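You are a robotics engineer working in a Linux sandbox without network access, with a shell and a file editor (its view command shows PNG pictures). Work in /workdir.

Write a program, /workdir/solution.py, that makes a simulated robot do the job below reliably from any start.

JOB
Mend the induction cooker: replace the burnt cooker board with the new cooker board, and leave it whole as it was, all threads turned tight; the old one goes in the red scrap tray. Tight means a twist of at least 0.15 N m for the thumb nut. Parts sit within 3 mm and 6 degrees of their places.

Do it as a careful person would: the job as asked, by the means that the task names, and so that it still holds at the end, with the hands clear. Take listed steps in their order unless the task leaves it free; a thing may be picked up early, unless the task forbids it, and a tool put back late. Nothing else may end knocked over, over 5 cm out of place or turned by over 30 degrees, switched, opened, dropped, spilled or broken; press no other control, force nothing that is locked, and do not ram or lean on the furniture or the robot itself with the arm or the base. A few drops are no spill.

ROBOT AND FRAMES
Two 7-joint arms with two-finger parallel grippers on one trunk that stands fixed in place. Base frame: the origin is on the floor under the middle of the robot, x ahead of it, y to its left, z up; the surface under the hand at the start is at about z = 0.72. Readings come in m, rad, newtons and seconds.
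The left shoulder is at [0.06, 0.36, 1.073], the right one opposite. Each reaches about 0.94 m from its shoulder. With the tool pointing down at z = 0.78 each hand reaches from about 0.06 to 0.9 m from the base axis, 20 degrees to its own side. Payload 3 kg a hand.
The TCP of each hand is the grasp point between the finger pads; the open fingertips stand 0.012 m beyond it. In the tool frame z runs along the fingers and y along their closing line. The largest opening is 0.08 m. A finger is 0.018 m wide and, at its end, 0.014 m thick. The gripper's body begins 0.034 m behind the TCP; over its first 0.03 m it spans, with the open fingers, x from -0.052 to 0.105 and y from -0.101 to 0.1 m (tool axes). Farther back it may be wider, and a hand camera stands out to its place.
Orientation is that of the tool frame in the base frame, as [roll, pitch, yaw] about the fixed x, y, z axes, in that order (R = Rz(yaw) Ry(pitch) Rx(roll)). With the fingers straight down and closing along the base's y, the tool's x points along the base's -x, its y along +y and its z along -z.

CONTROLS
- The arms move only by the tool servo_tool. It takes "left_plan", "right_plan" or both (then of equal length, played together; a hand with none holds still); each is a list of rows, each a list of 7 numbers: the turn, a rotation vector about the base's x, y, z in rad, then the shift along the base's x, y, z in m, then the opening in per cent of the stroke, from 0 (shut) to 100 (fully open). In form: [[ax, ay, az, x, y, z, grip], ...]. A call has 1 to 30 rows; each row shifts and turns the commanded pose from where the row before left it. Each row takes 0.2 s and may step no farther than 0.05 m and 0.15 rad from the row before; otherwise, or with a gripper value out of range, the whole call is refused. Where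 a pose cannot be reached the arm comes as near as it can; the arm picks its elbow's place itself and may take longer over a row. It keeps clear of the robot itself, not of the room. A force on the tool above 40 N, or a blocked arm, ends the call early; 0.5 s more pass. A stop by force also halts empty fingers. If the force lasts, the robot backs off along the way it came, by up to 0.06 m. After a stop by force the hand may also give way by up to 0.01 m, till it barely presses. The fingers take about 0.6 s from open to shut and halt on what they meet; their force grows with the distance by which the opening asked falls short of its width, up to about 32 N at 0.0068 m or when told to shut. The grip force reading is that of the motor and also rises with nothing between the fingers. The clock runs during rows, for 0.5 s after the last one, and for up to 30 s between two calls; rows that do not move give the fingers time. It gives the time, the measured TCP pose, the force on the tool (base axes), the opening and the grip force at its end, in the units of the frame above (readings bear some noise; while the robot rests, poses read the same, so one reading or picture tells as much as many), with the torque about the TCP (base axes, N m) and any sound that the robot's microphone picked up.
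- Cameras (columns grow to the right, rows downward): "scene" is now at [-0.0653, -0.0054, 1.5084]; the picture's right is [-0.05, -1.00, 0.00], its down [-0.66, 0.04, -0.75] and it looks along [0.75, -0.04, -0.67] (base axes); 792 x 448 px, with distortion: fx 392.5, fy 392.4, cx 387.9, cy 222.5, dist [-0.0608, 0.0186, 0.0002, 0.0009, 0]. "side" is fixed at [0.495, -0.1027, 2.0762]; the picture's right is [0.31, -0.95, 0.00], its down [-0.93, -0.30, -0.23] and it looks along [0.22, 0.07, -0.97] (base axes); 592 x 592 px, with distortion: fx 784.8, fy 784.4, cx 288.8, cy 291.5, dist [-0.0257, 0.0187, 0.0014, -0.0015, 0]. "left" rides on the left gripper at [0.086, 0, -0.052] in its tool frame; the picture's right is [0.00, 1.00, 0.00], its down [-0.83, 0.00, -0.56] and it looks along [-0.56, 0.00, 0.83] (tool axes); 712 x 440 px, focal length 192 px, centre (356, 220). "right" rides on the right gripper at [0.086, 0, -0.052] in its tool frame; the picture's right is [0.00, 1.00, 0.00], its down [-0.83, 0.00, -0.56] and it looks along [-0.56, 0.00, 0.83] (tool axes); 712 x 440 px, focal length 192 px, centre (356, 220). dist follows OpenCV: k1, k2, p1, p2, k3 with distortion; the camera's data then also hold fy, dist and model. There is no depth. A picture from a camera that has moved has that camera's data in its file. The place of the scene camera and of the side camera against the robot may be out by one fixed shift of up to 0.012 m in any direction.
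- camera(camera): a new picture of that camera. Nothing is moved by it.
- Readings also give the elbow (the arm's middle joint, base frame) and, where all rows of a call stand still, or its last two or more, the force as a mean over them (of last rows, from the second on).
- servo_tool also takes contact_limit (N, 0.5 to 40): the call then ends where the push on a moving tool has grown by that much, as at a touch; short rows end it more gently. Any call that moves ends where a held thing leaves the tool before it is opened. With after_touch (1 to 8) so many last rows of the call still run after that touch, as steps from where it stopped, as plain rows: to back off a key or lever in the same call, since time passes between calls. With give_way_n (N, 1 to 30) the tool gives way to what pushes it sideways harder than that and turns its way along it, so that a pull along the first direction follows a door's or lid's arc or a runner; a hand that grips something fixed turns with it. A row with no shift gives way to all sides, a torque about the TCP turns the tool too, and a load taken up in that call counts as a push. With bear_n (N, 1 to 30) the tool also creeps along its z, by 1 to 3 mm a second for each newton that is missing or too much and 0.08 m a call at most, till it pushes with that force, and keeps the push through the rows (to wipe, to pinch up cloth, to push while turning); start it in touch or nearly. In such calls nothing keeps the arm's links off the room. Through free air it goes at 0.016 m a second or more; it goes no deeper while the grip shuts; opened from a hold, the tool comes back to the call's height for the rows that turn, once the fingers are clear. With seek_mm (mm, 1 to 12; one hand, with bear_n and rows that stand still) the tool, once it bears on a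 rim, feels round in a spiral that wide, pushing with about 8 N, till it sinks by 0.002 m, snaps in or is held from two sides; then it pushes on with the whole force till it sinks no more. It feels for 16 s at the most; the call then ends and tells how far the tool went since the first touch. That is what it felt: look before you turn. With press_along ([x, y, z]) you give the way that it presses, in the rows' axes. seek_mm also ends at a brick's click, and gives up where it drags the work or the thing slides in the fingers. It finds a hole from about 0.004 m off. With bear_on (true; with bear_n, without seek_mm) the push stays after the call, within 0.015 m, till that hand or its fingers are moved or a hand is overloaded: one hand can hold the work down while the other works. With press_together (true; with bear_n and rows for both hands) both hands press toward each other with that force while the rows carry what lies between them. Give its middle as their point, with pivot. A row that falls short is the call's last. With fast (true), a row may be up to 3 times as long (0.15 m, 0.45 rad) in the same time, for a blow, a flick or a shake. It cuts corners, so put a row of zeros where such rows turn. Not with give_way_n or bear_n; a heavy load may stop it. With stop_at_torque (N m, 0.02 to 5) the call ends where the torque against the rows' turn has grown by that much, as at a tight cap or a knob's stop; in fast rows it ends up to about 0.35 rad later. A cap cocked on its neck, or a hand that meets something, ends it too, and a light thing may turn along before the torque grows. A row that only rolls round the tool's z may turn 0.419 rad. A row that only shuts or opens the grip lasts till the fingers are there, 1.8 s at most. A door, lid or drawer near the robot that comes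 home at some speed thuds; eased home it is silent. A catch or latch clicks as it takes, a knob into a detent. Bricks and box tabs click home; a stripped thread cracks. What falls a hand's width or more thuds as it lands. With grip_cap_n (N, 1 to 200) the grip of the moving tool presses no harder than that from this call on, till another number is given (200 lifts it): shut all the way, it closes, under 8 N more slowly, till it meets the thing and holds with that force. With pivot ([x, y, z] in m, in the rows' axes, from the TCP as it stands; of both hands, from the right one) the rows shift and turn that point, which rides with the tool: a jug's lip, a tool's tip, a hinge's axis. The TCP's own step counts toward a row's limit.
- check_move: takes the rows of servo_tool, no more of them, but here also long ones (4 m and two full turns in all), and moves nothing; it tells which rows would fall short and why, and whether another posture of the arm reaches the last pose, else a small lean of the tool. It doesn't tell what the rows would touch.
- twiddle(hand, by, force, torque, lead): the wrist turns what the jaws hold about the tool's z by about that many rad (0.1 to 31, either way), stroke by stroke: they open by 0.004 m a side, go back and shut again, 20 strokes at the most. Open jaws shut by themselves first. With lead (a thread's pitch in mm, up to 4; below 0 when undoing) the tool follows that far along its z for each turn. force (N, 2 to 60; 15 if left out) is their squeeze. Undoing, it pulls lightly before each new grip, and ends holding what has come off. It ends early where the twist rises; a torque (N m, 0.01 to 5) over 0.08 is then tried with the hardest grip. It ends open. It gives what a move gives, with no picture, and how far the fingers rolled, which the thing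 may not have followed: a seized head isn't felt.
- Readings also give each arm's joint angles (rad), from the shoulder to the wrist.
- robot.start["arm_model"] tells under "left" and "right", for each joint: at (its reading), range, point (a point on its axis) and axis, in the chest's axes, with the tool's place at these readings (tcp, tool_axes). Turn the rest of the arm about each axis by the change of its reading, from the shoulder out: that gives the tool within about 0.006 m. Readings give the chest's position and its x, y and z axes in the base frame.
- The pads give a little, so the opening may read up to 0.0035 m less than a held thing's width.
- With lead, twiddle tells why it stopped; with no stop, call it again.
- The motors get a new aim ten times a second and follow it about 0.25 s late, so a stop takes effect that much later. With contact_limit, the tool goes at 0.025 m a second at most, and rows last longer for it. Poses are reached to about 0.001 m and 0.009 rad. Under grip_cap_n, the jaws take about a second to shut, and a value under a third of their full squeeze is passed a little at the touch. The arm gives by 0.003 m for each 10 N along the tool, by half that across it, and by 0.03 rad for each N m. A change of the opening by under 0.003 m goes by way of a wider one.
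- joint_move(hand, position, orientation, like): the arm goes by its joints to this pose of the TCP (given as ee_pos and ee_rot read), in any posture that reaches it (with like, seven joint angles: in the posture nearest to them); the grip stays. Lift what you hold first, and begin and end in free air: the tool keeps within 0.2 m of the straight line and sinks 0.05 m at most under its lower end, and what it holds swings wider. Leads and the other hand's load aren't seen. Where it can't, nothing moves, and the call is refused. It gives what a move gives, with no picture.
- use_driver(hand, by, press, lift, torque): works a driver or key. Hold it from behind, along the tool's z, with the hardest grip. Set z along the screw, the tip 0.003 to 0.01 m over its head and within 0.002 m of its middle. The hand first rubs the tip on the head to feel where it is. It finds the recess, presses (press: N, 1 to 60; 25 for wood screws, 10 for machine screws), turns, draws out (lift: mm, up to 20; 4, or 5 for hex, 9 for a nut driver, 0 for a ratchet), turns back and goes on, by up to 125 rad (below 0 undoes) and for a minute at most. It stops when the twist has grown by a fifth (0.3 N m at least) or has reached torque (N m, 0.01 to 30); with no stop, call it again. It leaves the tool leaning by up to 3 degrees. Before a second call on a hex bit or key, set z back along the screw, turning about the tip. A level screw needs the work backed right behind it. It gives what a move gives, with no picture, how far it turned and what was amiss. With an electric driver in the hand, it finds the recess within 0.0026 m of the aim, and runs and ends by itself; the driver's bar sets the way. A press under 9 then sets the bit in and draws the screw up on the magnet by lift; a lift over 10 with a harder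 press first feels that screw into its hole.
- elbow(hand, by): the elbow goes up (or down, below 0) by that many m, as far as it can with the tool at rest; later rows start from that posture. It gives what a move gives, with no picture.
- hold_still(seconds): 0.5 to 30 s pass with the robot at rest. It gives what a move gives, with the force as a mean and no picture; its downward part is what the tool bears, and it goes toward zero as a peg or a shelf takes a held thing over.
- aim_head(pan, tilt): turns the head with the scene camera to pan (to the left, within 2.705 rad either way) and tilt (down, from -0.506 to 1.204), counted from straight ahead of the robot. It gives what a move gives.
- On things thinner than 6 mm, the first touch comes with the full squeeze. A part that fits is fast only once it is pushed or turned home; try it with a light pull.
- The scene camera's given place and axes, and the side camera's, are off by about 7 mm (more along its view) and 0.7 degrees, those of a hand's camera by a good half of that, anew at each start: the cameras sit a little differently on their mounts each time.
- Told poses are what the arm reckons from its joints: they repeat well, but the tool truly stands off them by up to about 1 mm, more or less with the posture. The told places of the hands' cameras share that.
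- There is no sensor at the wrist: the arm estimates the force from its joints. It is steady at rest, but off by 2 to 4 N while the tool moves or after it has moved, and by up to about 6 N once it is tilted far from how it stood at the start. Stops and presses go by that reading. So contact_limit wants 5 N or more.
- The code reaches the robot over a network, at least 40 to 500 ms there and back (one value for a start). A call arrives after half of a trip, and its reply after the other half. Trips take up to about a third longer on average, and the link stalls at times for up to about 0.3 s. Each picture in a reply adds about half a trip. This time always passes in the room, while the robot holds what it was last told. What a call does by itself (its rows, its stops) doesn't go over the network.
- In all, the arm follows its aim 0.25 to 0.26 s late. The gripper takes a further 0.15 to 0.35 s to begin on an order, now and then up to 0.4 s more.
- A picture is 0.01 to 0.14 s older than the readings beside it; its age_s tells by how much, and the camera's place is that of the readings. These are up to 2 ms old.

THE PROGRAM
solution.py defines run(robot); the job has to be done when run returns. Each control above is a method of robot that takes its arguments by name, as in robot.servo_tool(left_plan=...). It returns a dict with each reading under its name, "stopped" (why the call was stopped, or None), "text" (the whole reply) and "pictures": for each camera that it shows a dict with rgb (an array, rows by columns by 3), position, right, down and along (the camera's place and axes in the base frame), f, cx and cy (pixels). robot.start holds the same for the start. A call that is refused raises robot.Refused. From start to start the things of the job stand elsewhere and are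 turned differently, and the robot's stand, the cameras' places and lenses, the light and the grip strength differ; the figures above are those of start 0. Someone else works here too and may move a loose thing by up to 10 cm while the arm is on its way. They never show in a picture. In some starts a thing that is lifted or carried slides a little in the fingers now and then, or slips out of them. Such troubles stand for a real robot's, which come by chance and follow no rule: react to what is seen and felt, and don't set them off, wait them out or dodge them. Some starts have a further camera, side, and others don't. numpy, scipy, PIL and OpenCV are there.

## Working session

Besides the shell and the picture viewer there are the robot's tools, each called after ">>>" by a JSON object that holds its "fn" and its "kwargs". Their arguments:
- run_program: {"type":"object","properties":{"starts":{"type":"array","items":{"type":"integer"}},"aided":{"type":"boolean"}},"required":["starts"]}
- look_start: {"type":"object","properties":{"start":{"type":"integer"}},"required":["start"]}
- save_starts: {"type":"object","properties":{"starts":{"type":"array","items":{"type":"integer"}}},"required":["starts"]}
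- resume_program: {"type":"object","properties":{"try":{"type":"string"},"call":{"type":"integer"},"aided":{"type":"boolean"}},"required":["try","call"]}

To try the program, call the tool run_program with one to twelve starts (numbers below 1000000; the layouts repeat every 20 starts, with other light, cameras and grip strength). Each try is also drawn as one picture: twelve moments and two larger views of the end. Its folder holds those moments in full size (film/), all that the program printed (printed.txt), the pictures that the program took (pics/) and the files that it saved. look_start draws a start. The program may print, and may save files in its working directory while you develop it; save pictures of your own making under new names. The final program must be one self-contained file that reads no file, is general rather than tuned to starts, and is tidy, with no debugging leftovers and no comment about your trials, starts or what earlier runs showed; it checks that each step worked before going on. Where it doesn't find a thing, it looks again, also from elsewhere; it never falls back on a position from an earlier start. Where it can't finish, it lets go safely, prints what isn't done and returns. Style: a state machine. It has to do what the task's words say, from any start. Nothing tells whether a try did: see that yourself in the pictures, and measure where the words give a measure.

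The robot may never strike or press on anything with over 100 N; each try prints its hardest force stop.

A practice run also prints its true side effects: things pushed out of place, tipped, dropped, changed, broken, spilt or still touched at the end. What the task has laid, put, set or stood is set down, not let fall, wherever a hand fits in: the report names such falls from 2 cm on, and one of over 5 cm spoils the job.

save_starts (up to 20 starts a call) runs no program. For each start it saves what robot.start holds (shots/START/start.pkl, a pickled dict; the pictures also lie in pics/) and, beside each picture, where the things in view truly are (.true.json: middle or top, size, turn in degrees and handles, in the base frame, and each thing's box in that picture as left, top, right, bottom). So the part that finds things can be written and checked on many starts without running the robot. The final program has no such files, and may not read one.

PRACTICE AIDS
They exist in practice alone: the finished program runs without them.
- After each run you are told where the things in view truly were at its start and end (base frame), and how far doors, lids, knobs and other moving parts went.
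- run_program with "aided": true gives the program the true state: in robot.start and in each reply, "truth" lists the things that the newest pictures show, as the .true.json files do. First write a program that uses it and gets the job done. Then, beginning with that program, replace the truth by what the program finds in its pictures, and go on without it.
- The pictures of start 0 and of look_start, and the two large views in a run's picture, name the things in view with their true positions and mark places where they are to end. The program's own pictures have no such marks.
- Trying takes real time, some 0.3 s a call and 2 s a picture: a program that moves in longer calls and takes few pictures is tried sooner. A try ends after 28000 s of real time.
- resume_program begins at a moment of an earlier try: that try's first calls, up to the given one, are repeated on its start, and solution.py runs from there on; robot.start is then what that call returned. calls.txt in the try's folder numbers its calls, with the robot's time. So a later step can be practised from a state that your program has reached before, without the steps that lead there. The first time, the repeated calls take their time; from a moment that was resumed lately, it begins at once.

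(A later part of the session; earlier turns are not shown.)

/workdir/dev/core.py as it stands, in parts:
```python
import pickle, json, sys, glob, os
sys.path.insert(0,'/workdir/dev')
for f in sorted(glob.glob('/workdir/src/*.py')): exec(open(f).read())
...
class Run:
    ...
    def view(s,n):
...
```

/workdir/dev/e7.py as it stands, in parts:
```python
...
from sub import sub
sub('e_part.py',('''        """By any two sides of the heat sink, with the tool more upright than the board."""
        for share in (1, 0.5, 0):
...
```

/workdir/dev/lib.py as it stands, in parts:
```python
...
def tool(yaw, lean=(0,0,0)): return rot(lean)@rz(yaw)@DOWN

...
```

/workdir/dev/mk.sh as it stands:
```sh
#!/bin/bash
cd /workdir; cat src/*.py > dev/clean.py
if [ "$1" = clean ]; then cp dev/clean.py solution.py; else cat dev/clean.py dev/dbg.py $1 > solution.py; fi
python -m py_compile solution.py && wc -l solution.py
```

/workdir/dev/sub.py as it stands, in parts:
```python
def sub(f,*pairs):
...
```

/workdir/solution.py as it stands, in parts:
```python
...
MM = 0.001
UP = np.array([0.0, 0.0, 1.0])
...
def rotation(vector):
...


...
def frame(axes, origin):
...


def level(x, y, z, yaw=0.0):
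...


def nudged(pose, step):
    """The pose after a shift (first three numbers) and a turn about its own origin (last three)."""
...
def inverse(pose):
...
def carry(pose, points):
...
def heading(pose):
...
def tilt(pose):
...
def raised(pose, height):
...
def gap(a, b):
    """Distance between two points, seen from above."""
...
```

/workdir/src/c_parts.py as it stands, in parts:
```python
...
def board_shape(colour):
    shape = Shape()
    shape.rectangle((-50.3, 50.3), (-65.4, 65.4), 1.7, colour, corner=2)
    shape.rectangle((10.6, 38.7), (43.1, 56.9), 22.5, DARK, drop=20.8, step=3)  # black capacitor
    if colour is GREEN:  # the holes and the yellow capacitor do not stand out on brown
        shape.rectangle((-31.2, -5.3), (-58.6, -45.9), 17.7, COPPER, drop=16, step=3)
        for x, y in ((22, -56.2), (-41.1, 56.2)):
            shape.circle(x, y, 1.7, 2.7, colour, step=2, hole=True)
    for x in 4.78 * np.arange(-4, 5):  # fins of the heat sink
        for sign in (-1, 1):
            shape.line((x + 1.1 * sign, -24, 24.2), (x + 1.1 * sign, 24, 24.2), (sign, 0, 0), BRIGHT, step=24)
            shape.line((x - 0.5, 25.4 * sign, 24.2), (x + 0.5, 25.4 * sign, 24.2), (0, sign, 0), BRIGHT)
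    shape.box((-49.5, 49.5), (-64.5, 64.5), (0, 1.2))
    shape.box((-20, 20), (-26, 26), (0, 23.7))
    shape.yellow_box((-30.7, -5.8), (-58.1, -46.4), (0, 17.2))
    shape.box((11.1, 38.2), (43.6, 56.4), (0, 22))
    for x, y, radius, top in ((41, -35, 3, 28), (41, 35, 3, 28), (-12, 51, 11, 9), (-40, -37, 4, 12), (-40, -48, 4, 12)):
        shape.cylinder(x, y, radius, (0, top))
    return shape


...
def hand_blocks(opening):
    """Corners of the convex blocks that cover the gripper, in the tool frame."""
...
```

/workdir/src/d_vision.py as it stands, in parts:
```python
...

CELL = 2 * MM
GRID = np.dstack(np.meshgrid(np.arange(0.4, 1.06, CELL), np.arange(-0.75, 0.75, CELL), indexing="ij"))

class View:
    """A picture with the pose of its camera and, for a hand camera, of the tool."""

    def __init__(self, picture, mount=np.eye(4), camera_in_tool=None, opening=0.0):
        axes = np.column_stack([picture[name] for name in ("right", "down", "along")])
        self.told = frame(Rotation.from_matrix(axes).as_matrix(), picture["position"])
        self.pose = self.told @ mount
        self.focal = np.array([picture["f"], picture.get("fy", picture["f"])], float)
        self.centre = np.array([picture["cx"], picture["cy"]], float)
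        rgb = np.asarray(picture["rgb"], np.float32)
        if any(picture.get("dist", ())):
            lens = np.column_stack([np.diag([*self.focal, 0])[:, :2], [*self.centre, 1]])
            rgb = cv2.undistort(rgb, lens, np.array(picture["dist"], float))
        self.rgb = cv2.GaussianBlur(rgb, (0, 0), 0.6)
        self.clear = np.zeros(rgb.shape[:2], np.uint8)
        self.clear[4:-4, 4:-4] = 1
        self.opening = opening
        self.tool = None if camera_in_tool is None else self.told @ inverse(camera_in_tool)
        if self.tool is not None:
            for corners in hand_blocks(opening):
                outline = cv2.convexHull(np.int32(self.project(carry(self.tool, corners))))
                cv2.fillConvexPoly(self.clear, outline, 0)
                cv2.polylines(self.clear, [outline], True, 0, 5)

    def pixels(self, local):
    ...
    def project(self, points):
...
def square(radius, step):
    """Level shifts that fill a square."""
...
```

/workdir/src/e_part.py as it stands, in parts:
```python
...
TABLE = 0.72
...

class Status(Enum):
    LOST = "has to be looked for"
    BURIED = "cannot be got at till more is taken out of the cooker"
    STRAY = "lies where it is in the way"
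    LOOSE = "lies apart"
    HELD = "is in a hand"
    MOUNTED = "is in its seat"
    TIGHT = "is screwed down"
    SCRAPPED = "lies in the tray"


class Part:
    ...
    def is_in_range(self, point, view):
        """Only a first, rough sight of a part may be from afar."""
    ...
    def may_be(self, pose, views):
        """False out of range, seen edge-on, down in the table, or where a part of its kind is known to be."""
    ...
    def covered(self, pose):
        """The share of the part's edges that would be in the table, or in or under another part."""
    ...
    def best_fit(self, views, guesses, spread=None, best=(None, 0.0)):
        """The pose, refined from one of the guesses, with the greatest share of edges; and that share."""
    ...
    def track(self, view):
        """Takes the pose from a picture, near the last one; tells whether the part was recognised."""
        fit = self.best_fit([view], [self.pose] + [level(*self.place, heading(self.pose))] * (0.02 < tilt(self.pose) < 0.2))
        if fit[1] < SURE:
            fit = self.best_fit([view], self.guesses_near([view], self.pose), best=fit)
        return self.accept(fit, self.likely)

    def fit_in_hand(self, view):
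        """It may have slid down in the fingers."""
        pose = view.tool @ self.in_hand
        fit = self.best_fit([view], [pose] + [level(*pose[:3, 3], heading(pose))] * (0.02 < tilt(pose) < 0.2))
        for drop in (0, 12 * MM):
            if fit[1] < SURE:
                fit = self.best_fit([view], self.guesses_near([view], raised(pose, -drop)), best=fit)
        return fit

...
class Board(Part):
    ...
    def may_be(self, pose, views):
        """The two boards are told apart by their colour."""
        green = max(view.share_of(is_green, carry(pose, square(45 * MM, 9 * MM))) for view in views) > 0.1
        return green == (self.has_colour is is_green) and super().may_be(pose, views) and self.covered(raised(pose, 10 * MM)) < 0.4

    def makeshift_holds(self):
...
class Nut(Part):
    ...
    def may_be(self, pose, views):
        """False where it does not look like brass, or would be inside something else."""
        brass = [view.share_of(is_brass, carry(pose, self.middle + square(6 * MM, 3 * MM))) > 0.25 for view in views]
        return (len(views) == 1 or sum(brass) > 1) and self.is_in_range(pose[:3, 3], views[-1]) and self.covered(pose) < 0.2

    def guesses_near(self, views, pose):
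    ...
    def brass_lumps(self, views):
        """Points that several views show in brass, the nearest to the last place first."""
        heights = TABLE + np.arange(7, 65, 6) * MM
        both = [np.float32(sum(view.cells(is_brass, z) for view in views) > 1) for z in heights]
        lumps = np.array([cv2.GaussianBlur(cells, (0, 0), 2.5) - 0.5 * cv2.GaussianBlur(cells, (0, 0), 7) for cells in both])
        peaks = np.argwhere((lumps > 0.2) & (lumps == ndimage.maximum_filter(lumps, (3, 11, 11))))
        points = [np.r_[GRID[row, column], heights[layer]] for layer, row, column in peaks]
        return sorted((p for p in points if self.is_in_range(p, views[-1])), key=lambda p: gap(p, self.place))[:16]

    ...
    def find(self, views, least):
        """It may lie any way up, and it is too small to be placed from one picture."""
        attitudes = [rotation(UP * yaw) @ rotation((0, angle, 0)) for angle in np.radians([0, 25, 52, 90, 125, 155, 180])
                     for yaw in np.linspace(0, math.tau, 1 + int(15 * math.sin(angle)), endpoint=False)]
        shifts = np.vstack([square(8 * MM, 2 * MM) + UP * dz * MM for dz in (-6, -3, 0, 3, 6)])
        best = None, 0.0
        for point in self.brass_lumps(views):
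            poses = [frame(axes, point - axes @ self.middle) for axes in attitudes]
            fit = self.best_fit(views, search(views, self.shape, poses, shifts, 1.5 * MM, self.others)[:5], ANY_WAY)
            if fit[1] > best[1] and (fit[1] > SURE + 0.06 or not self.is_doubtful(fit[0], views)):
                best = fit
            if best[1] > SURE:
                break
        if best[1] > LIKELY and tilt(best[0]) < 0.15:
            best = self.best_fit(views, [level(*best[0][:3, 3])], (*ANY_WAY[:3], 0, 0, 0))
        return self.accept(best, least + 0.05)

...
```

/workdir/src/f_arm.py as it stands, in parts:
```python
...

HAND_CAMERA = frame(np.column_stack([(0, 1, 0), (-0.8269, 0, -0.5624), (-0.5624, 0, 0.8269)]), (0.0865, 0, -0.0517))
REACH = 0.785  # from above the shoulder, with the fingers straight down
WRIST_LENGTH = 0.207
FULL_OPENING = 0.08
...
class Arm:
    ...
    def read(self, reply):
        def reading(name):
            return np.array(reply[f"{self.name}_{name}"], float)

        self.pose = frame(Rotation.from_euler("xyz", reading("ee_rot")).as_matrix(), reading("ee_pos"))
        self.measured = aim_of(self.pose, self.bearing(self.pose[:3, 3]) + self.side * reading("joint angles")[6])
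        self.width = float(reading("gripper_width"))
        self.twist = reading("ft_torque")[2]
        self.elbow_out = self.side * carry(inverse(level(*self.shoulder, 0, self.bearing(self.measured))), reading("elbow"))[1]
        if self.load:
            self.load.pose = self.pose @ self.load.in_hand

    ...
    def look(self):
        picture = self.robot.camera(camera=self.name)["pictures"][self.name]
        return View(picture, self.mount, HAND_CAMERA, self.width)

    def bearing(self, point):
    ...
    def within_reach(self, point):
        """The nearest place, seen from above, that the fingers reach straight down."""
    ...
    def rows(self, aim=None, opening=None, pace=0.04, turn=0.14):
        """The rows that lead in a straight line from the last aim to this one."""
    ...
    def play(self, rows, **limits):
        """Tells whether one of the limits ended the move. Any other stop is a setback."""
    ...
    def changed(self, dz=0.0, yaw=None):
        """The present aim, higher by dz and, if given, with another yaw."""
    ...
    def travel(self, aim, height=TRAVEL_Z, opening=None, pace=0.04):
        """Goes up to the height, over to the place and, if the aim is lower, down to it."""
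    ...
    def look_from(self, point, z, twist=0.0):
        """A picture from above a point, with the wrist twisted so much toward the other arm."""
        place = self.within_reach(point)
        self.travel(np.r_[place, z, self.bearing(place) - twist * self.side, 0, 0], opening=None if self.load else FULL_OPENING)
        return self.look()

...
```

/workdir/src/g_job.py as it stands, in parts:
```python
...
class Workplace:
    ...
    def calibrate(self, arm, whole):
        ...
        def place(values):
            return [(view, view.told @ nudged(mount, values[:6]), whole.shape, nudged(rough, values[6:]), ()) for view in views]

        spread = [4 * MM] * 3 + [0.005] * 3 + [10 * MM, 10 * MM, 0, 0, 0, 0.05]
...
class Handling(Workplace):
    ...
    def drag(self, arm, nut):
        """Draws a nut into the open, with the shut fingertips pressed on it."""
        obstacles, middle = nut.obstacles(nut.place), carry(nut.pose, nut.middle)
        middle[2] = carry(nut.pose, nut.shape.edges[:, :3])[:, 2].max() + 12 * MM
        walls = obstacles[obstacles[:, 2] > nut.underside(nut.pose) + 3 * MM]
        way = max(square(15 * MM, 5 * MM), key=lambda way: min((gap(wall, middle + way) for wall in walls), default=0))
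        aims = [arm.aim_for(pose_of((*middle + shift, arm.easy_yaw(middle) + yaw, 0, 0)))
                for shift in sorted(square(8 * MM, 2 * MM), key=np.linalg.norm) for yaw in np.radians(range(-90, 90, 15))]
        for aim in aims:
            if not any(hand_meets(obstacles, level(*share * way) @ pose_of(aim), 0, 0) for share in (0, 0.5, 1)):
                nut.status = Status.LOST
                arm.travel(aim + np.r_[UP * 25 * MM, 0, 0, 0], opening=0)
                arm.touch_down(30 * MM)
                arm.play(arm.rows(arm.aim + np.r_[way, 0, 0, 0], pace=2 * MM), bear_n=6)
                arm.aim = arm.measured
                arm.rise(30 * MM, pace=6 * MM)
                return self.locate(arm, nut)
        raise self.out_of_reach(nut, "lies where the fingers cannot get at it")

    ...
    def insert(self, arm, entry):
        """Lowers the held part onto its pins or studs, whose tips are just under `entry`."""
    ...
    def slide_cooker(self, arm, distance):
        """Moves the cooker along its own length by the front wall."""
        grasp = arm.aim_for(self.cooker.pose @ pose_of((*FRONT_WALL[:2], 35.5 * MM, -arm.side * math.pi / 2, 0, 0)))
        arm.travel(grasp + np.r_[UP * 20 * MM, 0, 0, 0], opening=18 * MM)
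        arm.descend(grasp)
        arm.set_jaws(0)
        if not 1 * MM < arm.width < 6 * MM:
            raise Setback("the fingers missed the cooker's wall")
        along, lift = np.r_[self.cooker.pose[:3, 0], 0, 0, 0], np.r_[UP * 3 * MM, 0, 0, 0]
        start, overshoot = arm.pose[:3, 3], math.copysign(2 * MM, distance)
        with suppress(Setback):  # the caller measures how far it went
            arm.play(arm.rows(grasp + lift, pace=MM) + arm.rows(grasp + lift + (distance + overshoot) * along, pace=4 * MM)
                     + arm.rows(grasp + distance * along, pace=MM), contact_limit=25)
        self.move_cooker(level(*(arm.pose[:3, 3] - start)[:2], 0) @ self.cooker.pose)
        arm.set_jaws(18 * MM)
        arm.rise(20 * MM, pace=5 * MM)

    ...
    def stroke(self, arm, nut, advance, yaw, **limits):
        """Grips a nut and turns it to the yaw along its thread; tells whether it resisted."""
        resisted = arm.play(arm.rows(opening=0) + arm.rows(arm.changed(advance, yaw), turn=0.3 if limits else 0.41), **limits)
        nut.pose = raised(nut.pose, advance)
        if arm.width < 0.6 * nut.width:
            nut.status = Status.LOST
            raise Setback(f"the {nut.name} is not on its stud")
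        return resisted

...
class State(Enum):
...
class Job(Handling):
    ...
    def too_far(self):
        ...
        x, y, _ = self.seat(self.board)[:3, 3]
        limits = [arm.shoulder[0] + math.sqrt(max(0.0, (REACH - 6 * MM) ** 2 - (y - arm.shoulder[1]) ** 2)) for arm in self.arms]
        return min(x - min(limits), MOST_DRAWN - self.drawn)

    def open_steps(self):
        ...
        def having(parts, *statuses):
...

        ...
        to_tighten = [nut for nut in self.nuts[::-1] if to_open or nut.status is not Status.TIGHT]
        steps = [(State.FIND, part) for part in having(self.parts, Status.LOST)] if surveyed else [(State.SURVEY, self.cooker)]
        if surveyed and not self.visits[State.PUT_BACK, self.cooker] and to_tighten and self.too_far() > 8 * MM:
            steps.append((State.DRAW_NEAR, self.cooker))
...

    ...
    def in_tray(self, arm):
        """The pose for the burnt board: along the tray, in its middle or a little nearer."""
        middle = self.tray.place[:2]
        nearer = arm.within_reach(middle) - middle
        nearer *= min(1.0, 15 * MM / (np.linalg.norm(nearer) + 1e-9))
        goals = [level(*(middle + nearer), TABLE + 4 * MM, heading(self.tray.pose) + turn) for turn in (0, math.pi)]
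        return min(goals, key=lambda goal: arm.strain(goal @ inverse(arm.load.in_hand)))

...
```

View /workdir/pics/card.png

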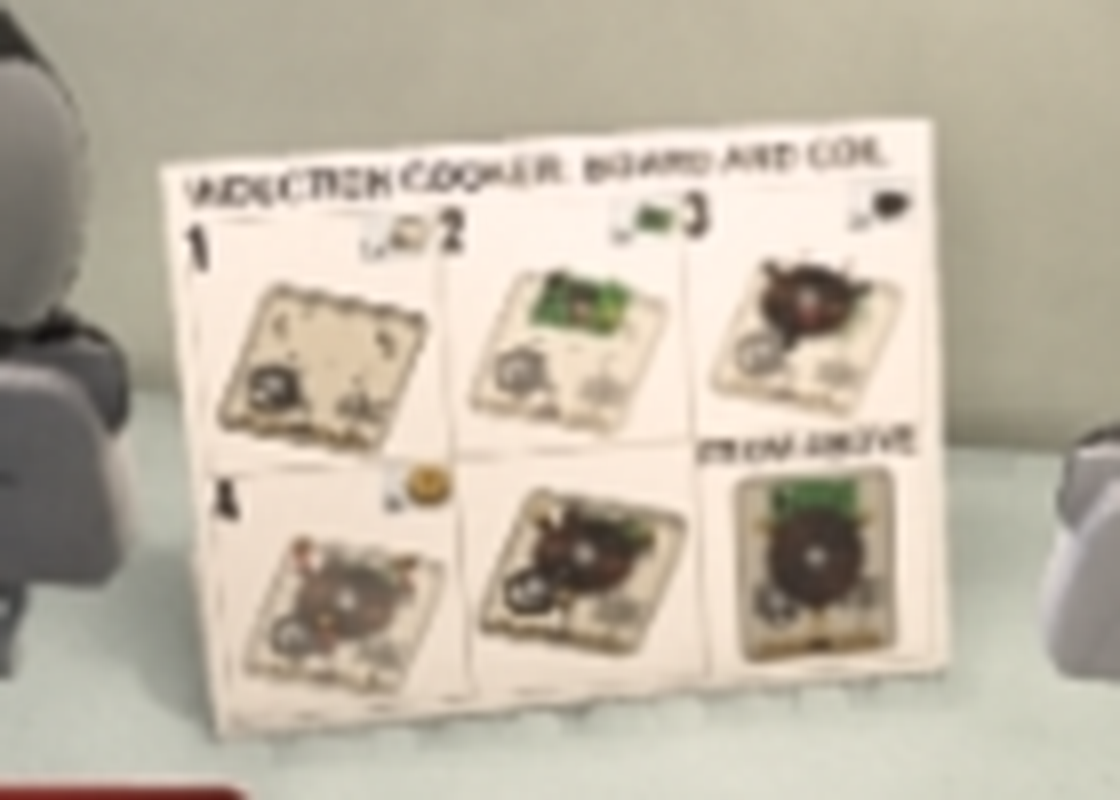

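```bash
cd /workdir && cat > dev/e8.py <<'E'
import sys; sys.path.insert(0,'/workdir/dev')
from sub import sub
sub('f_arm.py',
('HAND_CAMERA = frame(np.column_stack([(0, 1, 0), (-0.8269, 0, -0.5624), (-0.5624, 0, 0.8269)]), (0.0865, 0, -0.0517))\n',''),
('View(picture, self.mount, HAND_CAMERA, self.width)','View(picture, self.mount, self.width)'),
('''        self.elbow_out = self.side * carry(inverse(level(*self.shoulder, 0, self.bearing(self.measured))), reading("elbow"))[1]
''','''        toward_hand = level(*self.shoulder, 0, self.bearing(self.measured))
        self.elbow_out = self.side * carry(inverse(toward_hand), reading("elbow"))[1]
'''),
('''        self.travel(np.r_[place, z, self.bearing(place) - twist * self.side, 0, 0], opening=None if self.load else FULL_OPENING)
''','''        aim = np.r_[place, z, self.bearing(place) - twist * self.side, 0, 0]
        self.travel(aim, opening=None if self.load else FULL_OPENING)
'''))
sub('d_vision.py',
('CELL = 2 * MM\n','HAND_CAMERA = frame(np.column_stack([(0, 1, 0), (-0.8269, 0, -0.5624), (-0.5624, 0, 0.8269)]), (0.0865, 0, -0.0517))\nCELL = 2 * MM\n'),
('''"""A picture with the pose of its camera and, for a hand camera, of the tool."""

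    def __init__(self, picture, mount=np.eye(4), camera_in_tool=None, opening=0.0):''','''"""A picture of a hand camera, with the poses of camera and tool, and with the hand masked out."""

    def __init__(self, picture, mount, opening):'''),
('''        self.opening = opening
        self.tool = None if camera_in_tool is None else self.told @ inverse(camera_in_tool)
        if self.tool is not None:
            for corners in hand_blocks(opening):
                outline = cv2.convexHull(np.int32(self.project(carry(self.tool, corners))))
                cv2.fillConvexPoly(self.clear, outline, 0)
                cv2.polylines(self.clear, [outline], True, 0, 5)
''','''        for corners in hand_blocks(opening):
            outline = cv2.convexHull(np.int32(self.project(carry(self.tool, corners))))
            cv2.fillConvexPoly(self.clear, outline, 0)
            cv2.polylines(self.clear, [outline], True, 0, 5)
'''),
('''        self.pose = self.told @ mount
''','''        self.pose, self.tool = self.told @ mount, self.told @ inverse(HAND_CAMERA)
'''))
sub('c_parts.py',
('''    for x, y, radius, top in ((41, -35, 3, 28), (41, 35, 3, 28), (-12, 51, 11, 9), (-40, -37, 4, 12), (-40, -48, 4, 12)):
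''','''    for x, y, radius, top in ((41, -35, 3, 28), (41, 35, 3, 28), (-12, 51, 11, 9),
                              (-40, -37, 4, 12), (-40, -48, 4, 12)):
'''))
sub('e_part.py',
('''        fit = self.best_fit([view], [self.pose] + [level(*self.place, heading(self.pose))] * (0.02 < tilt(self.pose) < 0.2))
''','''        fit = self.best_fit([view], with_levelled(self.pose))
'''),
('''        fit = self.best_fit([view], [pose] + [level(*pose[:3, 3], heading(pose))] * (0.02 < tilt(pose) < 0.2))
''','''        fit = self.best_fit([view], with_levelled(pose))
'''),
('''class Status(Enum):''','''def with_levelled(pose):
    """The pose and, if it leans only a little, the same one set level."""
    return [pose, level(*pose[:3, 3], heading(pose))] if 0.02 < tilt(pose) < 0.2 else [pose]


class Status(Enum):'''),
('''        return green == (self.has_colour is is_green) and super().may_be(pose, views) and self.covered(raised(pose, 10 * MM)) < 0.4
''','''        own_colour = green == (self.has_colour is is_green)
        return own_colour and super().may_be(pose, views) and self.covered(raised(pose, 10 * MM)) < 0.4
'''),
('''        return (len(views) == 1 or sum(brass) > 1) and self.is_in_range(pose[:3, 3], views[-1]) and self.covered(pose) < 0.2
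''','''        own_colour = len(views) == 1 or sum(brass) > 1
        return own_colour and self.is_in_range(pose[:3, 3], views[-1]) and self.covered(pose) < 0.2
'''),
('''        lumps = np.array([cv2.GaussianBlur(cells, (0, 0), 2.5) - 0.5 * cv2.GaussianBlur(cells, (0, 0), 7) for cells in both])
''','''        lumps = np.array([cv2.GaussianBlur(cells, (0, 0), 2.5) - 0.5 * cv2.GaussianBlur(cells, (0, 0), 7)
                          for cells in both])
'''),
('''        attitudes = [rotation(UP * yaw) @ rotation((0, angle, 0)) for angle in np.radians([0, 25, 52, 90, 125, 155, 180])
''','''        attitudes = [rotation(UP * yaw) @ rotation((0, angle, 0))
                     for angle in np.radians([0, 25, 52, 90, 125, 155, 180])
'''))
sub('g_job.py',
('''            return [(view, view.told @ nudged(mount, values[:6]), whole.shape, nudged(rough, values[6:]), ()) for view in views]
''','''            camera, cooker = nudged(mount, values[:6]), nudged(rough, values[6:])
            return [(view, view.told @ camera, whole.shape, cooker, ()) for view in views]
'''),
('''        way = max(square(15 * MM, 5 * MM), key=lambda way: min((gap(wall, middle + way) for wall in walls), default=0))
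''','''        way = max(square(15 * MM, 5 * MM), key=lambda way: min((gap(wall, middle + way) for wall in walls), default=0))
'''),
('''                for shift in sorted(square(8 * MM, 2 * MM), key=np.linalg.norm) for yaw in np.radians(range(-90, 90, 15))]
''','''                for shift in sorted(square(8 * MM, 2 * MM), key=np.linalg.norm)
                for yaw in np.radians(range(-90, 90, 15))]
'''),
('''        with suppress(Setback):  # the caller measures how far it went
            arm.play(arm.rows(grasp + lift, pace=MM) + arm.rows(grasp + lift + (distance + overshoot) * along, pace=4 * MM)
                     + arm.rows(grasp + distance * along, pace=MM), contact_limit=25)
''','''        rows = arm.rows(grasp + lift, pace=MM)
        rows += arm.rows(grasp + lift + (distance + overshoot) * along, pace=4 * MM)
        rows += arm.rows(grasp + distance * along, pace=MM)
        with suppress(Setback):  # the caller measures how far it went
            arm.play(rows, contact_limit=25)
'''),
('''        resisted = arm.play(arm.rows(opening=0) + arm.rows(arm.changed(advance, yaw), turn=0.3 if limits else 0.41), **limits)
''','''        rows = arm.rows(opening=0) + arm.rows(arm.changed(advance, yaw), turn=0.3 if limits else 0.41)
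        resisted = arm.play(rows, **limits)
'''),
('''        limits = [arm.shoulder[0] + math.sqrt(max(0.0, (REACH - 6 * MM) ** 2 - (y - arm.shoulder[1]) ** 2)) for arm in self.arms]
''','''        limits = [arm.shoulder[0] + math.sqrt(max(0.0, (REACH - 6 * MM) ** 2 - (y - arm.shoulder[1]) ** 2))
                  for arm in self.arms]
'''),
('''        steps = [(State.FIND, part) for part in having(self.parts, Status.LOST)] if surveyed else [(State.SURVEY, self.cooker)]
''','''        to_find = [(State.FIND, part) for part in having(self.parts, Status.LOST)]
        steps = to_find if surveyed else [(State.SURVEY, self.cooker)]
'''),
('''        """The pose for the burnt board: along the tray, in its middle or a little nearer."""
        middle = self.tray.place[:2]
        nearer = arm.within_reach(middle) - middle
        nearer *= min(1.0, 15 * MM / (np.linalg.norm(nearer) + 1e-9))
        goals = [level(*(middle + nearer), TABLE + 4 * MM, heading(self.tray.pose) + turn) for turn in (0, math.pi)]
''','''        """The pose for the burnt board: along the tray and in its middle, or a little nearer if that is far off."""
        distance = gap(self.tray.place, arm.shoulder)
        nearer = np.clip(distance - REACH - 10 * MM, 0, 15 * MM) / distance * (arm.shoulder - self.tray.place[:2])
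        place = self.tray.place[:2] + nearer
        goals = [level(*place, TABLE + 4 * MM, heading(self.tray.pose) + turn) for turn in (0, math.pi)]
'''))
E
python dev/e8.py && dev/mk.sh clean && awk 'length>120{print FILENAME": "FNR": "length}' src/*.py; grep -n "View(\|HAND_CAMERA\|\.opening" dev/dbg.py dev/core.py; grep -n "#" solution.py | cut -c1-150 | grep -v -- "-----"
```

```text
1716 solution.py
dev/dbg.py:39:    if vs: _L['views'].append(dict(n=vs[-1].n,ns=[v.n for v in vs],part=self.name,mount=inverse(vs[-1].told)@vs[-1].pose,w=vs[-1].opening,guess=g,pose=fit[0],ok=ok,share=fit[1],others=[(p.name,p.pose) for p in self.neighbours]))
dev/core.py:35:        return View(s.pic(n),r['mount'],HAND_CAMERA,r['w'])
97:BRASS = np.zeros(3)  # brass on the inner side, and any other shade on the outer
126:        self.yellow = None  # a shape of those blocks that look like brass
198:# All parts have x away from the robot and z up when they are in their places.
205:TRAY_ROOM = np.array([68, 82]) * MM  # to either side of its middle, for the board
215:    for x, y in ((132, 107), (128, 113), (122, 117)):  # rounded corners
219:    shape.circle(-45.1, 60.1, 25.6, 40, DARK, drop=18.6, step=5)  # fan
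222:    for y in -36.1 - 7.01 * np.arange(10):  # vent slots
226:    shape.rectangle((-126, -104.4), (-94.9, 94.9), 15.5, YELLOW, step=7)  # control strip
240:    for angle in np.radians(range(30, 360, 60)):  # spokes
245:    for x, y, _ in (STUDS - COIL_SEAT) / MM:  # lugs
253:    for y in (-35, 35):  # ends of the leads
274:    shape.rectangle((10.6, 38.7), (43.1, 56.9), 22.5, DARK, drop=20.8, step=3)  # black capacitor
275:    if colour is GREEN:  # the holes and the yellow capacitor do not stand out on brown
279:    for x in 4.78 * np.arange(-4, 5):  # fins of the heat sink
508:LIKELY, SURE = 0.5, 0.72  # shares of a part's visible edges that are found
509:ANY_WAY = (10 * MM, 10 * MM, 10 * MM, 0.1, 0.1, 0.1)  # how far a pose may be off
512:NEAR = 0.22  # from the hand; farther off, things are easily mistaken
555:    heights = (5 * MM, 35 * MM)  # above the table, at which it is looked for
556:    look_alikes = (math.pi,)  # turns after which it looks much the same
557:    give = 3 * MM  # by which the grip may turn out narrower than planned
764:    pitches = np.radians([-24, 45])  # of the tool, with which the hand stays off the table
856:REACH = 0.785  # from above the shoulder, with the fingers straight down
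859:EASY_TWIST = 2.1  # to either side of the wrist's easiest yaw
873:        self.mount = np.eye(4)  # of the hand camera, against its told pose
874:        self.bare = None  # the points of GRID where it last saw nothing but the table's top
988:        while aim[1] * self.side > 0.39 and (self.aim[3] - aim[3]) * self.side > 1.2:  # far out, turn in stages
1056:TABLE_SPAN = (-0.46, 0.6)  # to the right and the left of the cooker, where parts may be laid
1166:        for view in views:  # a shifted camera sees the cooker wander as the wrist turns
1201:CARRY_Z = TABLE + 65 * MM  # underside of a carried part, clear of all on the cooker
1203:WIDEST = 60 * MM  # opening with which the fingers fit between a board's capacitors
1206:TIGHT = 0.24  # N m, with a margin over the 0.15 asked for
1413:        with suppress(Setback):  # the caller measures how far it went
1464:        for count in range(0 if undone > 5 * MM else 1, 20):  # one that may be off already is first only tried
1533:VISITS = 10  # to one state for one part
1534:MOST_DRAWN = 0.13  # with which the cooker still stands safely on the table
1556:        self.troubles = Setback, robot.Refused, ValueError, cv2.error  # the last two from a fit that fails
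1558:        self.drawn = 0.0  # how far the robot has pulled the cooker from its place
```

```bash
cd /workdir && sed -i "s/View(s.pic(n),r\['mount'\],HAND_CAMERA,r\['w'\])/View(s.pic(n),r['mount'],r['w'])/" dev/core.py && grep -n "look" dev/dbg.py | cut -c1-200; dev/mk.sh clean; md5sum solution.py; grep -c "_print\|_log\|truth\|open(" solution.py
```

```text
27:_look=Arm.look
29:    v=_look(self); v.n=_L['pic']; return v
30:Arm.look=_lk
1716 solution.py
5c5213ba43767081b565388f9cbf7419  solution.py
1
```

>>> {"fn": "run_program", "kwargs": {"starts": [112,113,114,115,116,117,118,119,120,121,122,123]}}

```text
start 112: the program ran to its end; ended at 986 s after 566 calls; force stops 0; side effects: none; picture: runs/028_start112/film.png
truly, at the start (base frame, m): new cooker board middle [0.843, -0.235, 0.744], turned 178.0 degrees; heating coil middle [0.757, 0.01, 0.769], turned -90.0 degrees; thumb nut middle [0.808, -0.069, 0.772], turned -90.0 degrees; thumb nut middle [0.808, 0.089, 0.772], turned -90.0 degrees; thumb nut middle [0.663, 0.01, 0.772], turned -90.0 degrees; burnt cooker board middle [0.815, 0.01, 0.744], turned -90.0 degrees; scrap top [0.816, 0.292, 0.724], turned -106.0 degrees; opened induction cooker middle [0.745, 0.01, 0.745], turned -90.0 degrees; spare board pad middle [0.861, -0.247, 0.725], turned -82.0 degrees
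truly, at the end (base frame, m): new cooker board middle [0.811, 0.007, 0.744], turned -90.0 degrees; heating coil middle [0.755, 0.006, 0.769], turned -90.0 degrees; thumb nut middle [0.805, -0.073, 0.772], turned 5.0 degrees; thumb nut middle [0.805, 0.085, 0.772], turned 18.0 degrees; thumb nut middle [0.66, 0.006, 0.772], turned 5.0 degrees; burnt cooker board middle [0.815, 0.29, 0.738], turned -106.0 degrees; scrap top [0.816, 0.292, 0.724], turned -106.0 degrees; red scrap tray middle [0.816, 0.292, 0.731], turned -106.0 degrees; spare board pad middle [0.861, -0.247, 0.725], turned -82.0 degrees
The cooker is mended.

start 113: the program ran to its end; ended at 1197 s after 630 calls; force stops 0; side effects: none; picture: runs/028_start113/film.png
truly, at the start (base frame, m): new cooker board middle [0.741, -0.287, 0.744], turned 51.0 degrees; heating coil middle [0.757, 0.01, 0.769], turned -90.0 degrees; thumb nut middle [0.808, -0.069, 0.772], turned -90.0 degrees; thumb nut middle [0.808, 0.089, 0.772], turned -90.0 degrees; thumb nut middle [0.663, 0.01, 0.772], turned -90.0 degrees; burnt cooker board middle [0.815, 0.01, 0.744], turned -90.0 degrees; scrap top [0.777, 0.264, 0.724], turned -97.0 degrees; spare board pad middle [0.801, -0.244, 0.725], turned -87.0 degrees; opened induction cooker middle [0.745, 0.01, 0.745], turned -90.0 degrees; red scrap tray middle [0.777, 0.264, 0.731], turned -97.0 degrees
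truly, at the end (base frame, m): new cooker board middle [0.813, 0.009, 0.744], turned -90.0 degrees; heating coil middle [0.755, 0.008, 0.769], turned -90.0 degrees; thumb nut middle [0.806, -0.07, 0.772], turned -6.0 degrees; thumb nut middle [0.806, 0.088, 0.772], turned -16.0 degrees; thumb nut middle [0.661, 0.009, 0.772], turned 4.0 degrees; burnt cooker board middle [0.777, 0.262, 0.738], turned -98.0 degrees; scrap top [0.777, 0.264, 0.724], turned -97.0 degrees; red scrap tray middle [0.777, 0.264, 0.731], turned -97.0 degrees; spare board pad middle [0.801, -0.244, 0.725], turned -87.0 degrees
The cooker is mended.

start 114: the program ran to its end; ended at 1228 s after 631 calls; force stops 0; side effects: none; picture: runs/028_start114/film.png
truly, at the start (base frame, m): new cooker board middle [0.841, -0.205, 0.744], turned -178.0 degrees; heating coil middle [0.757, 0.01, 0.769], turned -90.0 degrees; thumb nut middle [0.808, -0.069, 0.772], turned -90.0 degrees; thumb nut middle [0.808, 0.089, 0.772], turned -90.0 degrees; thumb nut middle [0.663, 0.01, 0.772], turned -90.0 degrees; burnt cooker board middle [0.815, 0.01, 0.744], turned -90.0 degrees; scrap top [0.842, 0.311, 0.724], turned -60.0 degrees; spare board pad middle [0.777, -0.226, 0.725], turned -101.0 degrees; red scrap tray middle [0.842, 0.311, 0.731], turned -60.0 degrees; opened induction cooker middle [0.745, 0.01, 0.745], turned -90.0 degrees
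truly, at the end (base frame, m): new cooker board middle [0.813, 0.01, 0.744], turned -89.0 degrees; heating coil middle [0.756, 0.009, 0.769], turned -89.0 degrees; thumb nut middle [0.807, -0.069, 0.772], turned -111.0 degrees; thumb nut middle [0.806, 0.088, 0.772], turned -12.0 degrees; thumb nut middle [0.661, 0.008, 0.772], turned 4.0 degrees; burnt cooker board middle [0.843, 0.31, 0.738], turned -61.0 degrees; scrap top [0.842, 0.311, 0.724], turned -60.0 degrees; spare board pad middle [0.777, -0.226, 0.725], turned -101.0 degrees; red scrap tray middle [0.842, 0.311, 0.731], turned -60.0 degrees
While trying to set the right thumb nut on its thread: stopped in row 11 (right hand): the held thing left the tool
The cooker is mended.

start 115: the program ran to its end; ended at 1256 s after 648 calls; force stops 0; side effects: none; picture: runs/028_start115/film.png
truly, at the start (base frame, m): new cooker board middle [0.839, -0.23, 0.744], turned 76.0 degrees; heating coil middle [0.757, 0.01, 0.769], turned -90.0 degrees; thumb nut middle [0.808, -0.069, 0.772], turned -90.0 degrees; thumb nut middle [0.808, 0.089, 0.772], turned -90.0 degrees; thumb nut middle [0.663, 0.01, 0.772], turned -90.0 degrees; burnt cooker board middle [0.815, 0.01, 0.744], turned -90.0 degrees; scrap top [0.849, 0.287, 0.724], turned -100.0 degrees
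truly, at the end (base frame, m): new cooker board middle [0.813, 0.008, 0.744], turned -90.0 degrees; heating coil middle [0.757, 0.008, 0.769], turned -90.0 degrees; thumb nut middle [0.807, -0.071, 0.772], turned 94.0 degrees; thumb nut middle [0.807, 0.087, 0.772], turned -12.0 degrees; thumb nut middle [0.662, 0.008, 0.772], turned 2.0 degrees; burnt cooker board middle [0.848, 0.286, 0.738], turned -100.0 degrees; scrap top [0.849, 0.287, 0.724], turned -100.0 degrees; red scrap tray middle [0.849, 0.287, 0.731], turned -100.0 degrees; spare board pad middle [0.866, -0.243, 0.725], turned -100.0 degrees
While trying to set the front thumb nut on its thread: the front thumb nut is not where it was
The cooker is mended.

start 116: the program ran to its end; ended at 1081 s after 633 calls; force stops 0; side effects: none; picture: runs/028_start116/film.png
truly, at the start (base frame, m): new cooker board middle [0.724, -0.247, 0.743], turned 15.0 degrees; heating coil middle [0.757, 0.01, 0.769], turned -90.0 degrees; thumb nut middle [0.808, -0.069, 0.772], turned -90.0 degrees; thumb nut middle [0.808, 0.089, 0.772], turned -90.0 degrees; thumb nut middle [0.663, 0.01, 0.772], turned -90.0 degrees; burnt cooker board middle [0.815, 0.01, 0.744], turned -90.0 degrees; scrap top [0.777, 0.325, 0.724], turned -85.0 degrees; opened induction cooker middle [0.745, 0.01, 0.745], turned -90.0 degrees; spare board pad middle [0.817, -0.24, 0.725], turned -120.0 degrees; red scrap tray middle [0.777, 0.325, 0.731], turned -85.0 degrees
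truly, at the end (base frame, m): new cooker board middle [0.811, 0.012, 0.744], turned -89.0 degrees; heating coil middle [0.754, 0.011, 0.769], turned -89.0 degrees; thumb nut middle [0.807, -0.067, 0.772], turned 4.0 degrees; thumb nut middle [0.804, 0.091, 0.772], turned -10.0 degrees; thumb nut middle [0.66, 0.009, 0.772], turned 4.0 degrees; burnt cooker board middle [0.776, 0.323, 0.738], turned -85.0 degrees; scrap top [0.777, 0.325, 0.724], turned -85.0 degrees; red scrap tray middle [0.777, 0.325, 0.731], turned -85.0 degrees; spare board pad middle [0.817, -0.24, 0.725], turned -120.0 degrees
While trying to put the new board in its seat: the new board is not where it was
The cooker is mended.

start 117: the program ran to its end; ended at 1046 s after 606 calls; force stops 0; side effects: none; picture: runs/028_start117/film.png
truly, at the start (base frame, m): new cooker board middle [0.756, -0.291, 0.744], turned -4.0 degrees; heating coil middle [0.757, 0.01, 0.769], turned -90.0 degrees; thumb nut middle [0.808, -0.069, 0.772], turned -90.0 degrees; thumb nut middle [0.808, 0.089, 0.772], turned -90.0 degrees; thumb nut middle [0.663, 0.01, 0.772], turned -90.0 degrees; burnt cooker board middle [0.815, 0.01, 0.744], turned -90.0 degrees; scrap top [0.808, 0.322, 0.724], turned -84.0 degrees; spare board pad middle [0.818, -0.234, 0.725], turned -95.0 degrees; opened induction cooker middle [0.745, 0.01, 0.745], turned -90.0 degrees; red scrap tray middle [0.808, 0.322, 0.731], turned -84.0 degrees
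truly, at the end (base frame, m): new cooker board middle [0.814, 0.014, 0.744], turned -89.0 degrees; heating coil middle [0.757, 0.012, 0.769], turned -88.0 degrees; thumb nut middle [0.81, -0.065, 0.772], turned -3.0 degrees; thumb nut middle [0.806, 0.092, 0.772], turned 3.0 degrees; thumb nut middle [0.663, 0.01, 0.772], turned 5.0 degrees; burnt cooker board middle [0.808, 0.321, 0.738], turned -84.0 degrees; scrap top [0.808, 0.322, 0.724], turned -84.0 degrees; red scrap tray middle [0.808, 0.322, 0.731], turned -84.0 degrees; spare board pad middle [0.818, -0.234, 0.725], turned -95.0 degrees
The cooker is mended.

start 118: the program ran to its end; ended at 1157 s after 680 calls; force stops 0; side effects: none; picture: runs/028_start118/film.png
truly, at the start (base frame, m): new cooker board middle [0.798, -0.226, 0.744], turned 95.0 degrees; heating coil middle [0.757, 0.01, 0.769], turned -90.0 degrees; thumb nut middle [0.808, -0.069, 0.772], turned -90.0 degrees; thumb nut middle [0.808, 0.089, 0.772], turned -90.0 degrees; thumb nut middle [0.663, 0.01, 0.772], turned -90.0 degrees; burnt cooker board middle [0.815, 0.01, 0.744], turned -90.0 degrees; scrap top [0.763, 0.312, 0.724], turned -86.0 degrees; red scrap tray middle [0.763, 0.312, 0.731], turned -86.0 degrees; opened induction cooker middle [0.745, 0.01, 0.745], turned -90.0 degrees; spare board pad middle [0.829, -0.222, 0.725], turned -96.0 degrees
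truly, at the end (base frame, m): new cooker board middle [0.811, 0.009, 0.744], turned -89.0 degrees; heating coil middle [0.754, 0.008, 0.769], turned -89.0 degrees; thumb nut middle [0.806, -0.07, 0.772], turned 2.0 degrees; thumb nut middle [0.804, 0.088, 0.772], turned -11.0 degrees; thumb nut middle [0.66, 0.007, 0.772], turned -2.0 degrees; burnt cooker board middle [0.763, 0.311, 0.738], turned -86.0 degrees; scrap top [0.763, 0.312, 0.724], turned -86.0 degrees; red scrap tray middle [0.763, 0.312, 0.731], turned -86.0 degrees; spare board pad middle [0.829, -0.222, 0.725], turned -96.0 degrees
The cooker is mended.

start 119: the program ran to its end; ended at 1313 s after 623 calls; force stops 0; side effects: none; picture: runs/028_start119/film.png
truly, at the start (base frame, m): new cooker board middle [0.685, -0.194, 0.741], turned 86.0 degrees; heating coil middle [0.757, 0.01, 0.769], turned -90.0 degrees; thumb nut middle [0.808, -0.069, 0.772], turned -90.0 degrees; thumb nut middle [0.808, 0.089, 0.772], turned -90.0 degrees; thumb nut middle [0.663, 0.01, 0.772], turned -90.0 degrees; burnt cooker board middle [0.815, 0.01, 0.744], turned -90.0 degrees; scrap top [0.797, 0.314, 0.724], turned -100.0 degrees; spare board pad middle [0.769, -0.229, 0.725], turned -92.0 degrees; red scrap tray middle [0.797, 0.314, 0.731], turned -100.0 degrees; opened induction cooker middle [0.745, 0.01, 0.745], turned -90.0 degrees
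truly, at the end (base frame, m): new cooker board middle [0.807, 0.007, 0.744], turned -91.0 degrees; heating coil middle [0.751, 0.007, 0.769], turned -91.0 degrees; thumb nut middle [0.8, -0.072, 0.772], turned -6.0 degrees; thumb nut middle [0.802, 0.086, 0.772], turned 1.0 degrees; thumb nut middle [0.656, 0.009, 0.772], turned 4.0 degrees; burnt cooker board middle [0.795, 0.314, 0.738], turned -100.0 degrees; scrap top [0.797, 0.314, 0.724], turned -100.0 degrees; red scrap tray middle [0.797, 0.314, 0.731], turned -100.0 degrees; spare board pad middle [0.769, -0.229, 0.725], turned -92.0 degrees
While trying to put the new board in its seat: the new board has slid to the fingertips
The cooker is mended.

start 120: the program ran to its end; ended at 1233 s after 587 calls; force stops 0; side effects: none; picture: runs/028_start120/film.png
truly, at the start (base frame, m): new cooker board middle [0.811, -0.274, 0.744], turned -146.0 degrees; heating coil middle [0.757, 0.01, 0.769], turned -90.0 degrees; thumb nut middle [0.808, -0.069, 0.772], turned -90.0 degrees; thumb nut middle [0.808, 0.089, 0.772], turned -90.0 degrees; thumb nut middle [0.663, 0.01, 0.772], turned -90.0 degrees; burnt cooker board middle [0.815, 0.01, 0.744], turned -90.0 degrees; scrap top [0.836, 0.288, 0.724], turned -92.0 degrees; spare board pad middle [0.838, -0.24, 0.725], turned -125.0 degrees; opened induction cooker middle [0.745, 0.01, 0.745], turned -90.0 degrees
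truly, at the end (base frame, m): new cooker board middle [0.81, 0.005, 0.744], turned -91.0 degrees; heating coil middle [0.753, 0.005, 0.769], turned -91.0 degrees; thumb nut middle [0.802, -0.074, 0.772], turned -11.0 degrees; thumb nut middle [0.805, 0.083, 0.772], turned -13.0 degrees; thumb nut middle [0.658, 0.007, 0.772], turned -2.0 degrees; burnt cooker board middle [0.835, 0.288, 0.738], turned -93.0 degrees; scrap top [0.836, 0.288, 0.724], turned -92.0 degrees; red scrap tray middle [0.836, 0.288, 0.731], turned -92.0 degrees; spare board pad middle [0.838, -0.24, 0.725], turned -125.0 degrees
The cooker is mended.

start 121: the program ran to its end; ended at 1144 s after 663 calls; force stops 0; side effects: none; picture: runs/028_start121/film.png
truly, at the start (base frame, m): new cooker board middle [0.671, -0.246, 0.741], turned -165.0 degrees; heating coil middle [0.757, 0.01, 0.769], turned -90.0 degrees; thumb nut middle [0.808, -0.069, 0.772], turned -90.0 degrees; thumb nut middle [0.808, 0.089, 0.772], turned -90.0 degrees; thumb nut middle [0.663, 0.01, 0.772], turned -90.0 degrees; burnt cooker board middle [0.815, 0.01, 0.744], turned -90.0 degrees; scrap top [0.814, 0.326, 0.724], turned -59.0 degrees; spare board pad middle [0.771, -0.232, 0.725], turned -88.0 degrees; red scrap tray middle [0.814, 0.326, 0.731], turned -59.0 degrees; opened induction cooker middle [0.745, 0.01, 0.745], turned -90.0 degrees
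truly, at the end (base frame, m): new cooker board middle [0.817, 0.009, 0.744], turned -89.0 degrees; heating coil middle [0.761, 0.007, 0.769], turned -89.0 degrees; thumb nut middle [0.812, -0.07, 0.772], turned -129.0 degrees; thumb nut middle [0.81, 0.087, 0.772], turned -113.0 degrees; thumb nut middle [0.666, 0.007, 0.772], turned -143.0 degrees; burnt cooker board middle [0.814, 0.326, 0.738], turned -59.0 degrees; scrap top [0.814, 0.326, 0.724], turned -59.0 degrees; spare board pad middle [0.771, -0.232, 0.725], turned -88.0 degrees; red scrap tray middle [0.814, 0.326, 0.731], turned -59.0 degrees
While trying to set the left thumb nut on its thread: stopped in row 10 (left hand): the held thing left the tool
The cooker is mended.

start 122: the program ran to its end; ended at 1114 s after 641 calls; force stops 0; side effects: none; picture: runs/028_start122/film.png
truly, at the start (base frame, m): new cooker board middle [0.727, -0.207, 0.744], turned 62.0 degrees; heating coil middle [0.757, 0.01, 0.769], turned -90.0 degrees; thumb nut middle [0.808, -0.069, 0.772], turned -90.0 degrees; thumb nut middle [0.808, 0.089, 0.772], turned -90.0 degrees; thumb nut middle [0.663, 0.01, 0.772], turned -90.0 degrees; burnt cooker board middle [0.815, 0.01, 0.744], turned -90.0 degrees; scrap top [0.832, 0.306, 0.724], turned -113.0 degrees; red scrap tray middle [0.832, 0.306, 0.731], turned -113.0 degrees; spare board pad middle [0.783, -0.253, 0.725], turned -92.0 degrees; opened induction cooker middle [0.745, 0.01, 0.745], turned -90.0 degrees
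truly, at the end (base frame, m): new cooker board middle [0.807, 0.011, 0.744], turned -89.0 degrees; heating coil middle [0.75, 0.011, 0.769], turned -89.0 degrees; thumb nut middle [0.802, -0.068, 0.772], turned 11.0 degrees; thumb nut middle [0.8, 0.09, 0.772], turned 3.0 degrees; thumb nut middle [0.656, 0.009, 0.772], turned 22.0 degrees; burnt cooker board middle [0.834, 0.306, 0.738], turned 67.0 degrees; scrap top [0.832, 0.306, 0.724], turned -113.0 degrees; spare board pad middle [0.783, -0.253, 0.725], turned -92.0 degrees; red scrap tray middle [0.832, 0.306, 0.731], turned -113.0 degrees
The cooker is mended.

start 123: the program ran to its end; ended at 1139 s after 595 calls; force stops 0; side effects: none; picture: runs/028_start123/film.png
truly, at the start (base frame, m): new cooker board middle [0.741, -0.214, 0.744], turned 75.0 degrees; heating coil middle [0.757, 0.01, 0.769], turned -90.0 degrees; thumb nut middle [0.808, -0.069, 0.772], turned -90.0 degrees; thumb nut middle [0.808, 0.089, 0.772], turned -90.0 degrees; thumb nut middle [0.663, 0.01, 0.772], turned -90.0 degrees; burnt cooker board middle [0.815, 0.01, 0.744], turned -90.0 degrees; scrap top [0.779, 0.312, 0.724], turned -84.0 degrees; spare board pad middle [0.798, -0.228, 0.725], turned -72.0 degrees; red scrap tray middle [0.779, 0.312, 0.731], turned -84.0 degrees; opened induction cooker middle [0.745, 0.01, 0.745], turned -90.0 degrees
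truly, at the end (base frame, m): new cooker board middle [0.81, 0.008, 0.744], turned -90.0 degrees; heating coil middle [0.753, 0.008, 0.769], turned -90.0 degrees; thumb nut middle [0.803, -0.071, 0.772], turned -4.0 degrees; thumb nut middle [0.804, 0.087, 0.772], turned -3.0 degrees; thumb nut middle [0.658, 0.009, 0.772], turned 5.0 degrees; burnt cooker board middle [0.777, 0.311, 0.738], turned -83.0 degrees; scrap top [0.779, 0.312, 0.724], turned -84.0 degrees; red scrap tray middle [0.779, 0.312, 0.731], turned -84.0 degrees; spare board pad middle [0.798, -0.228, 0.725], turned -72.0 degrees
The cooker is mended.
```

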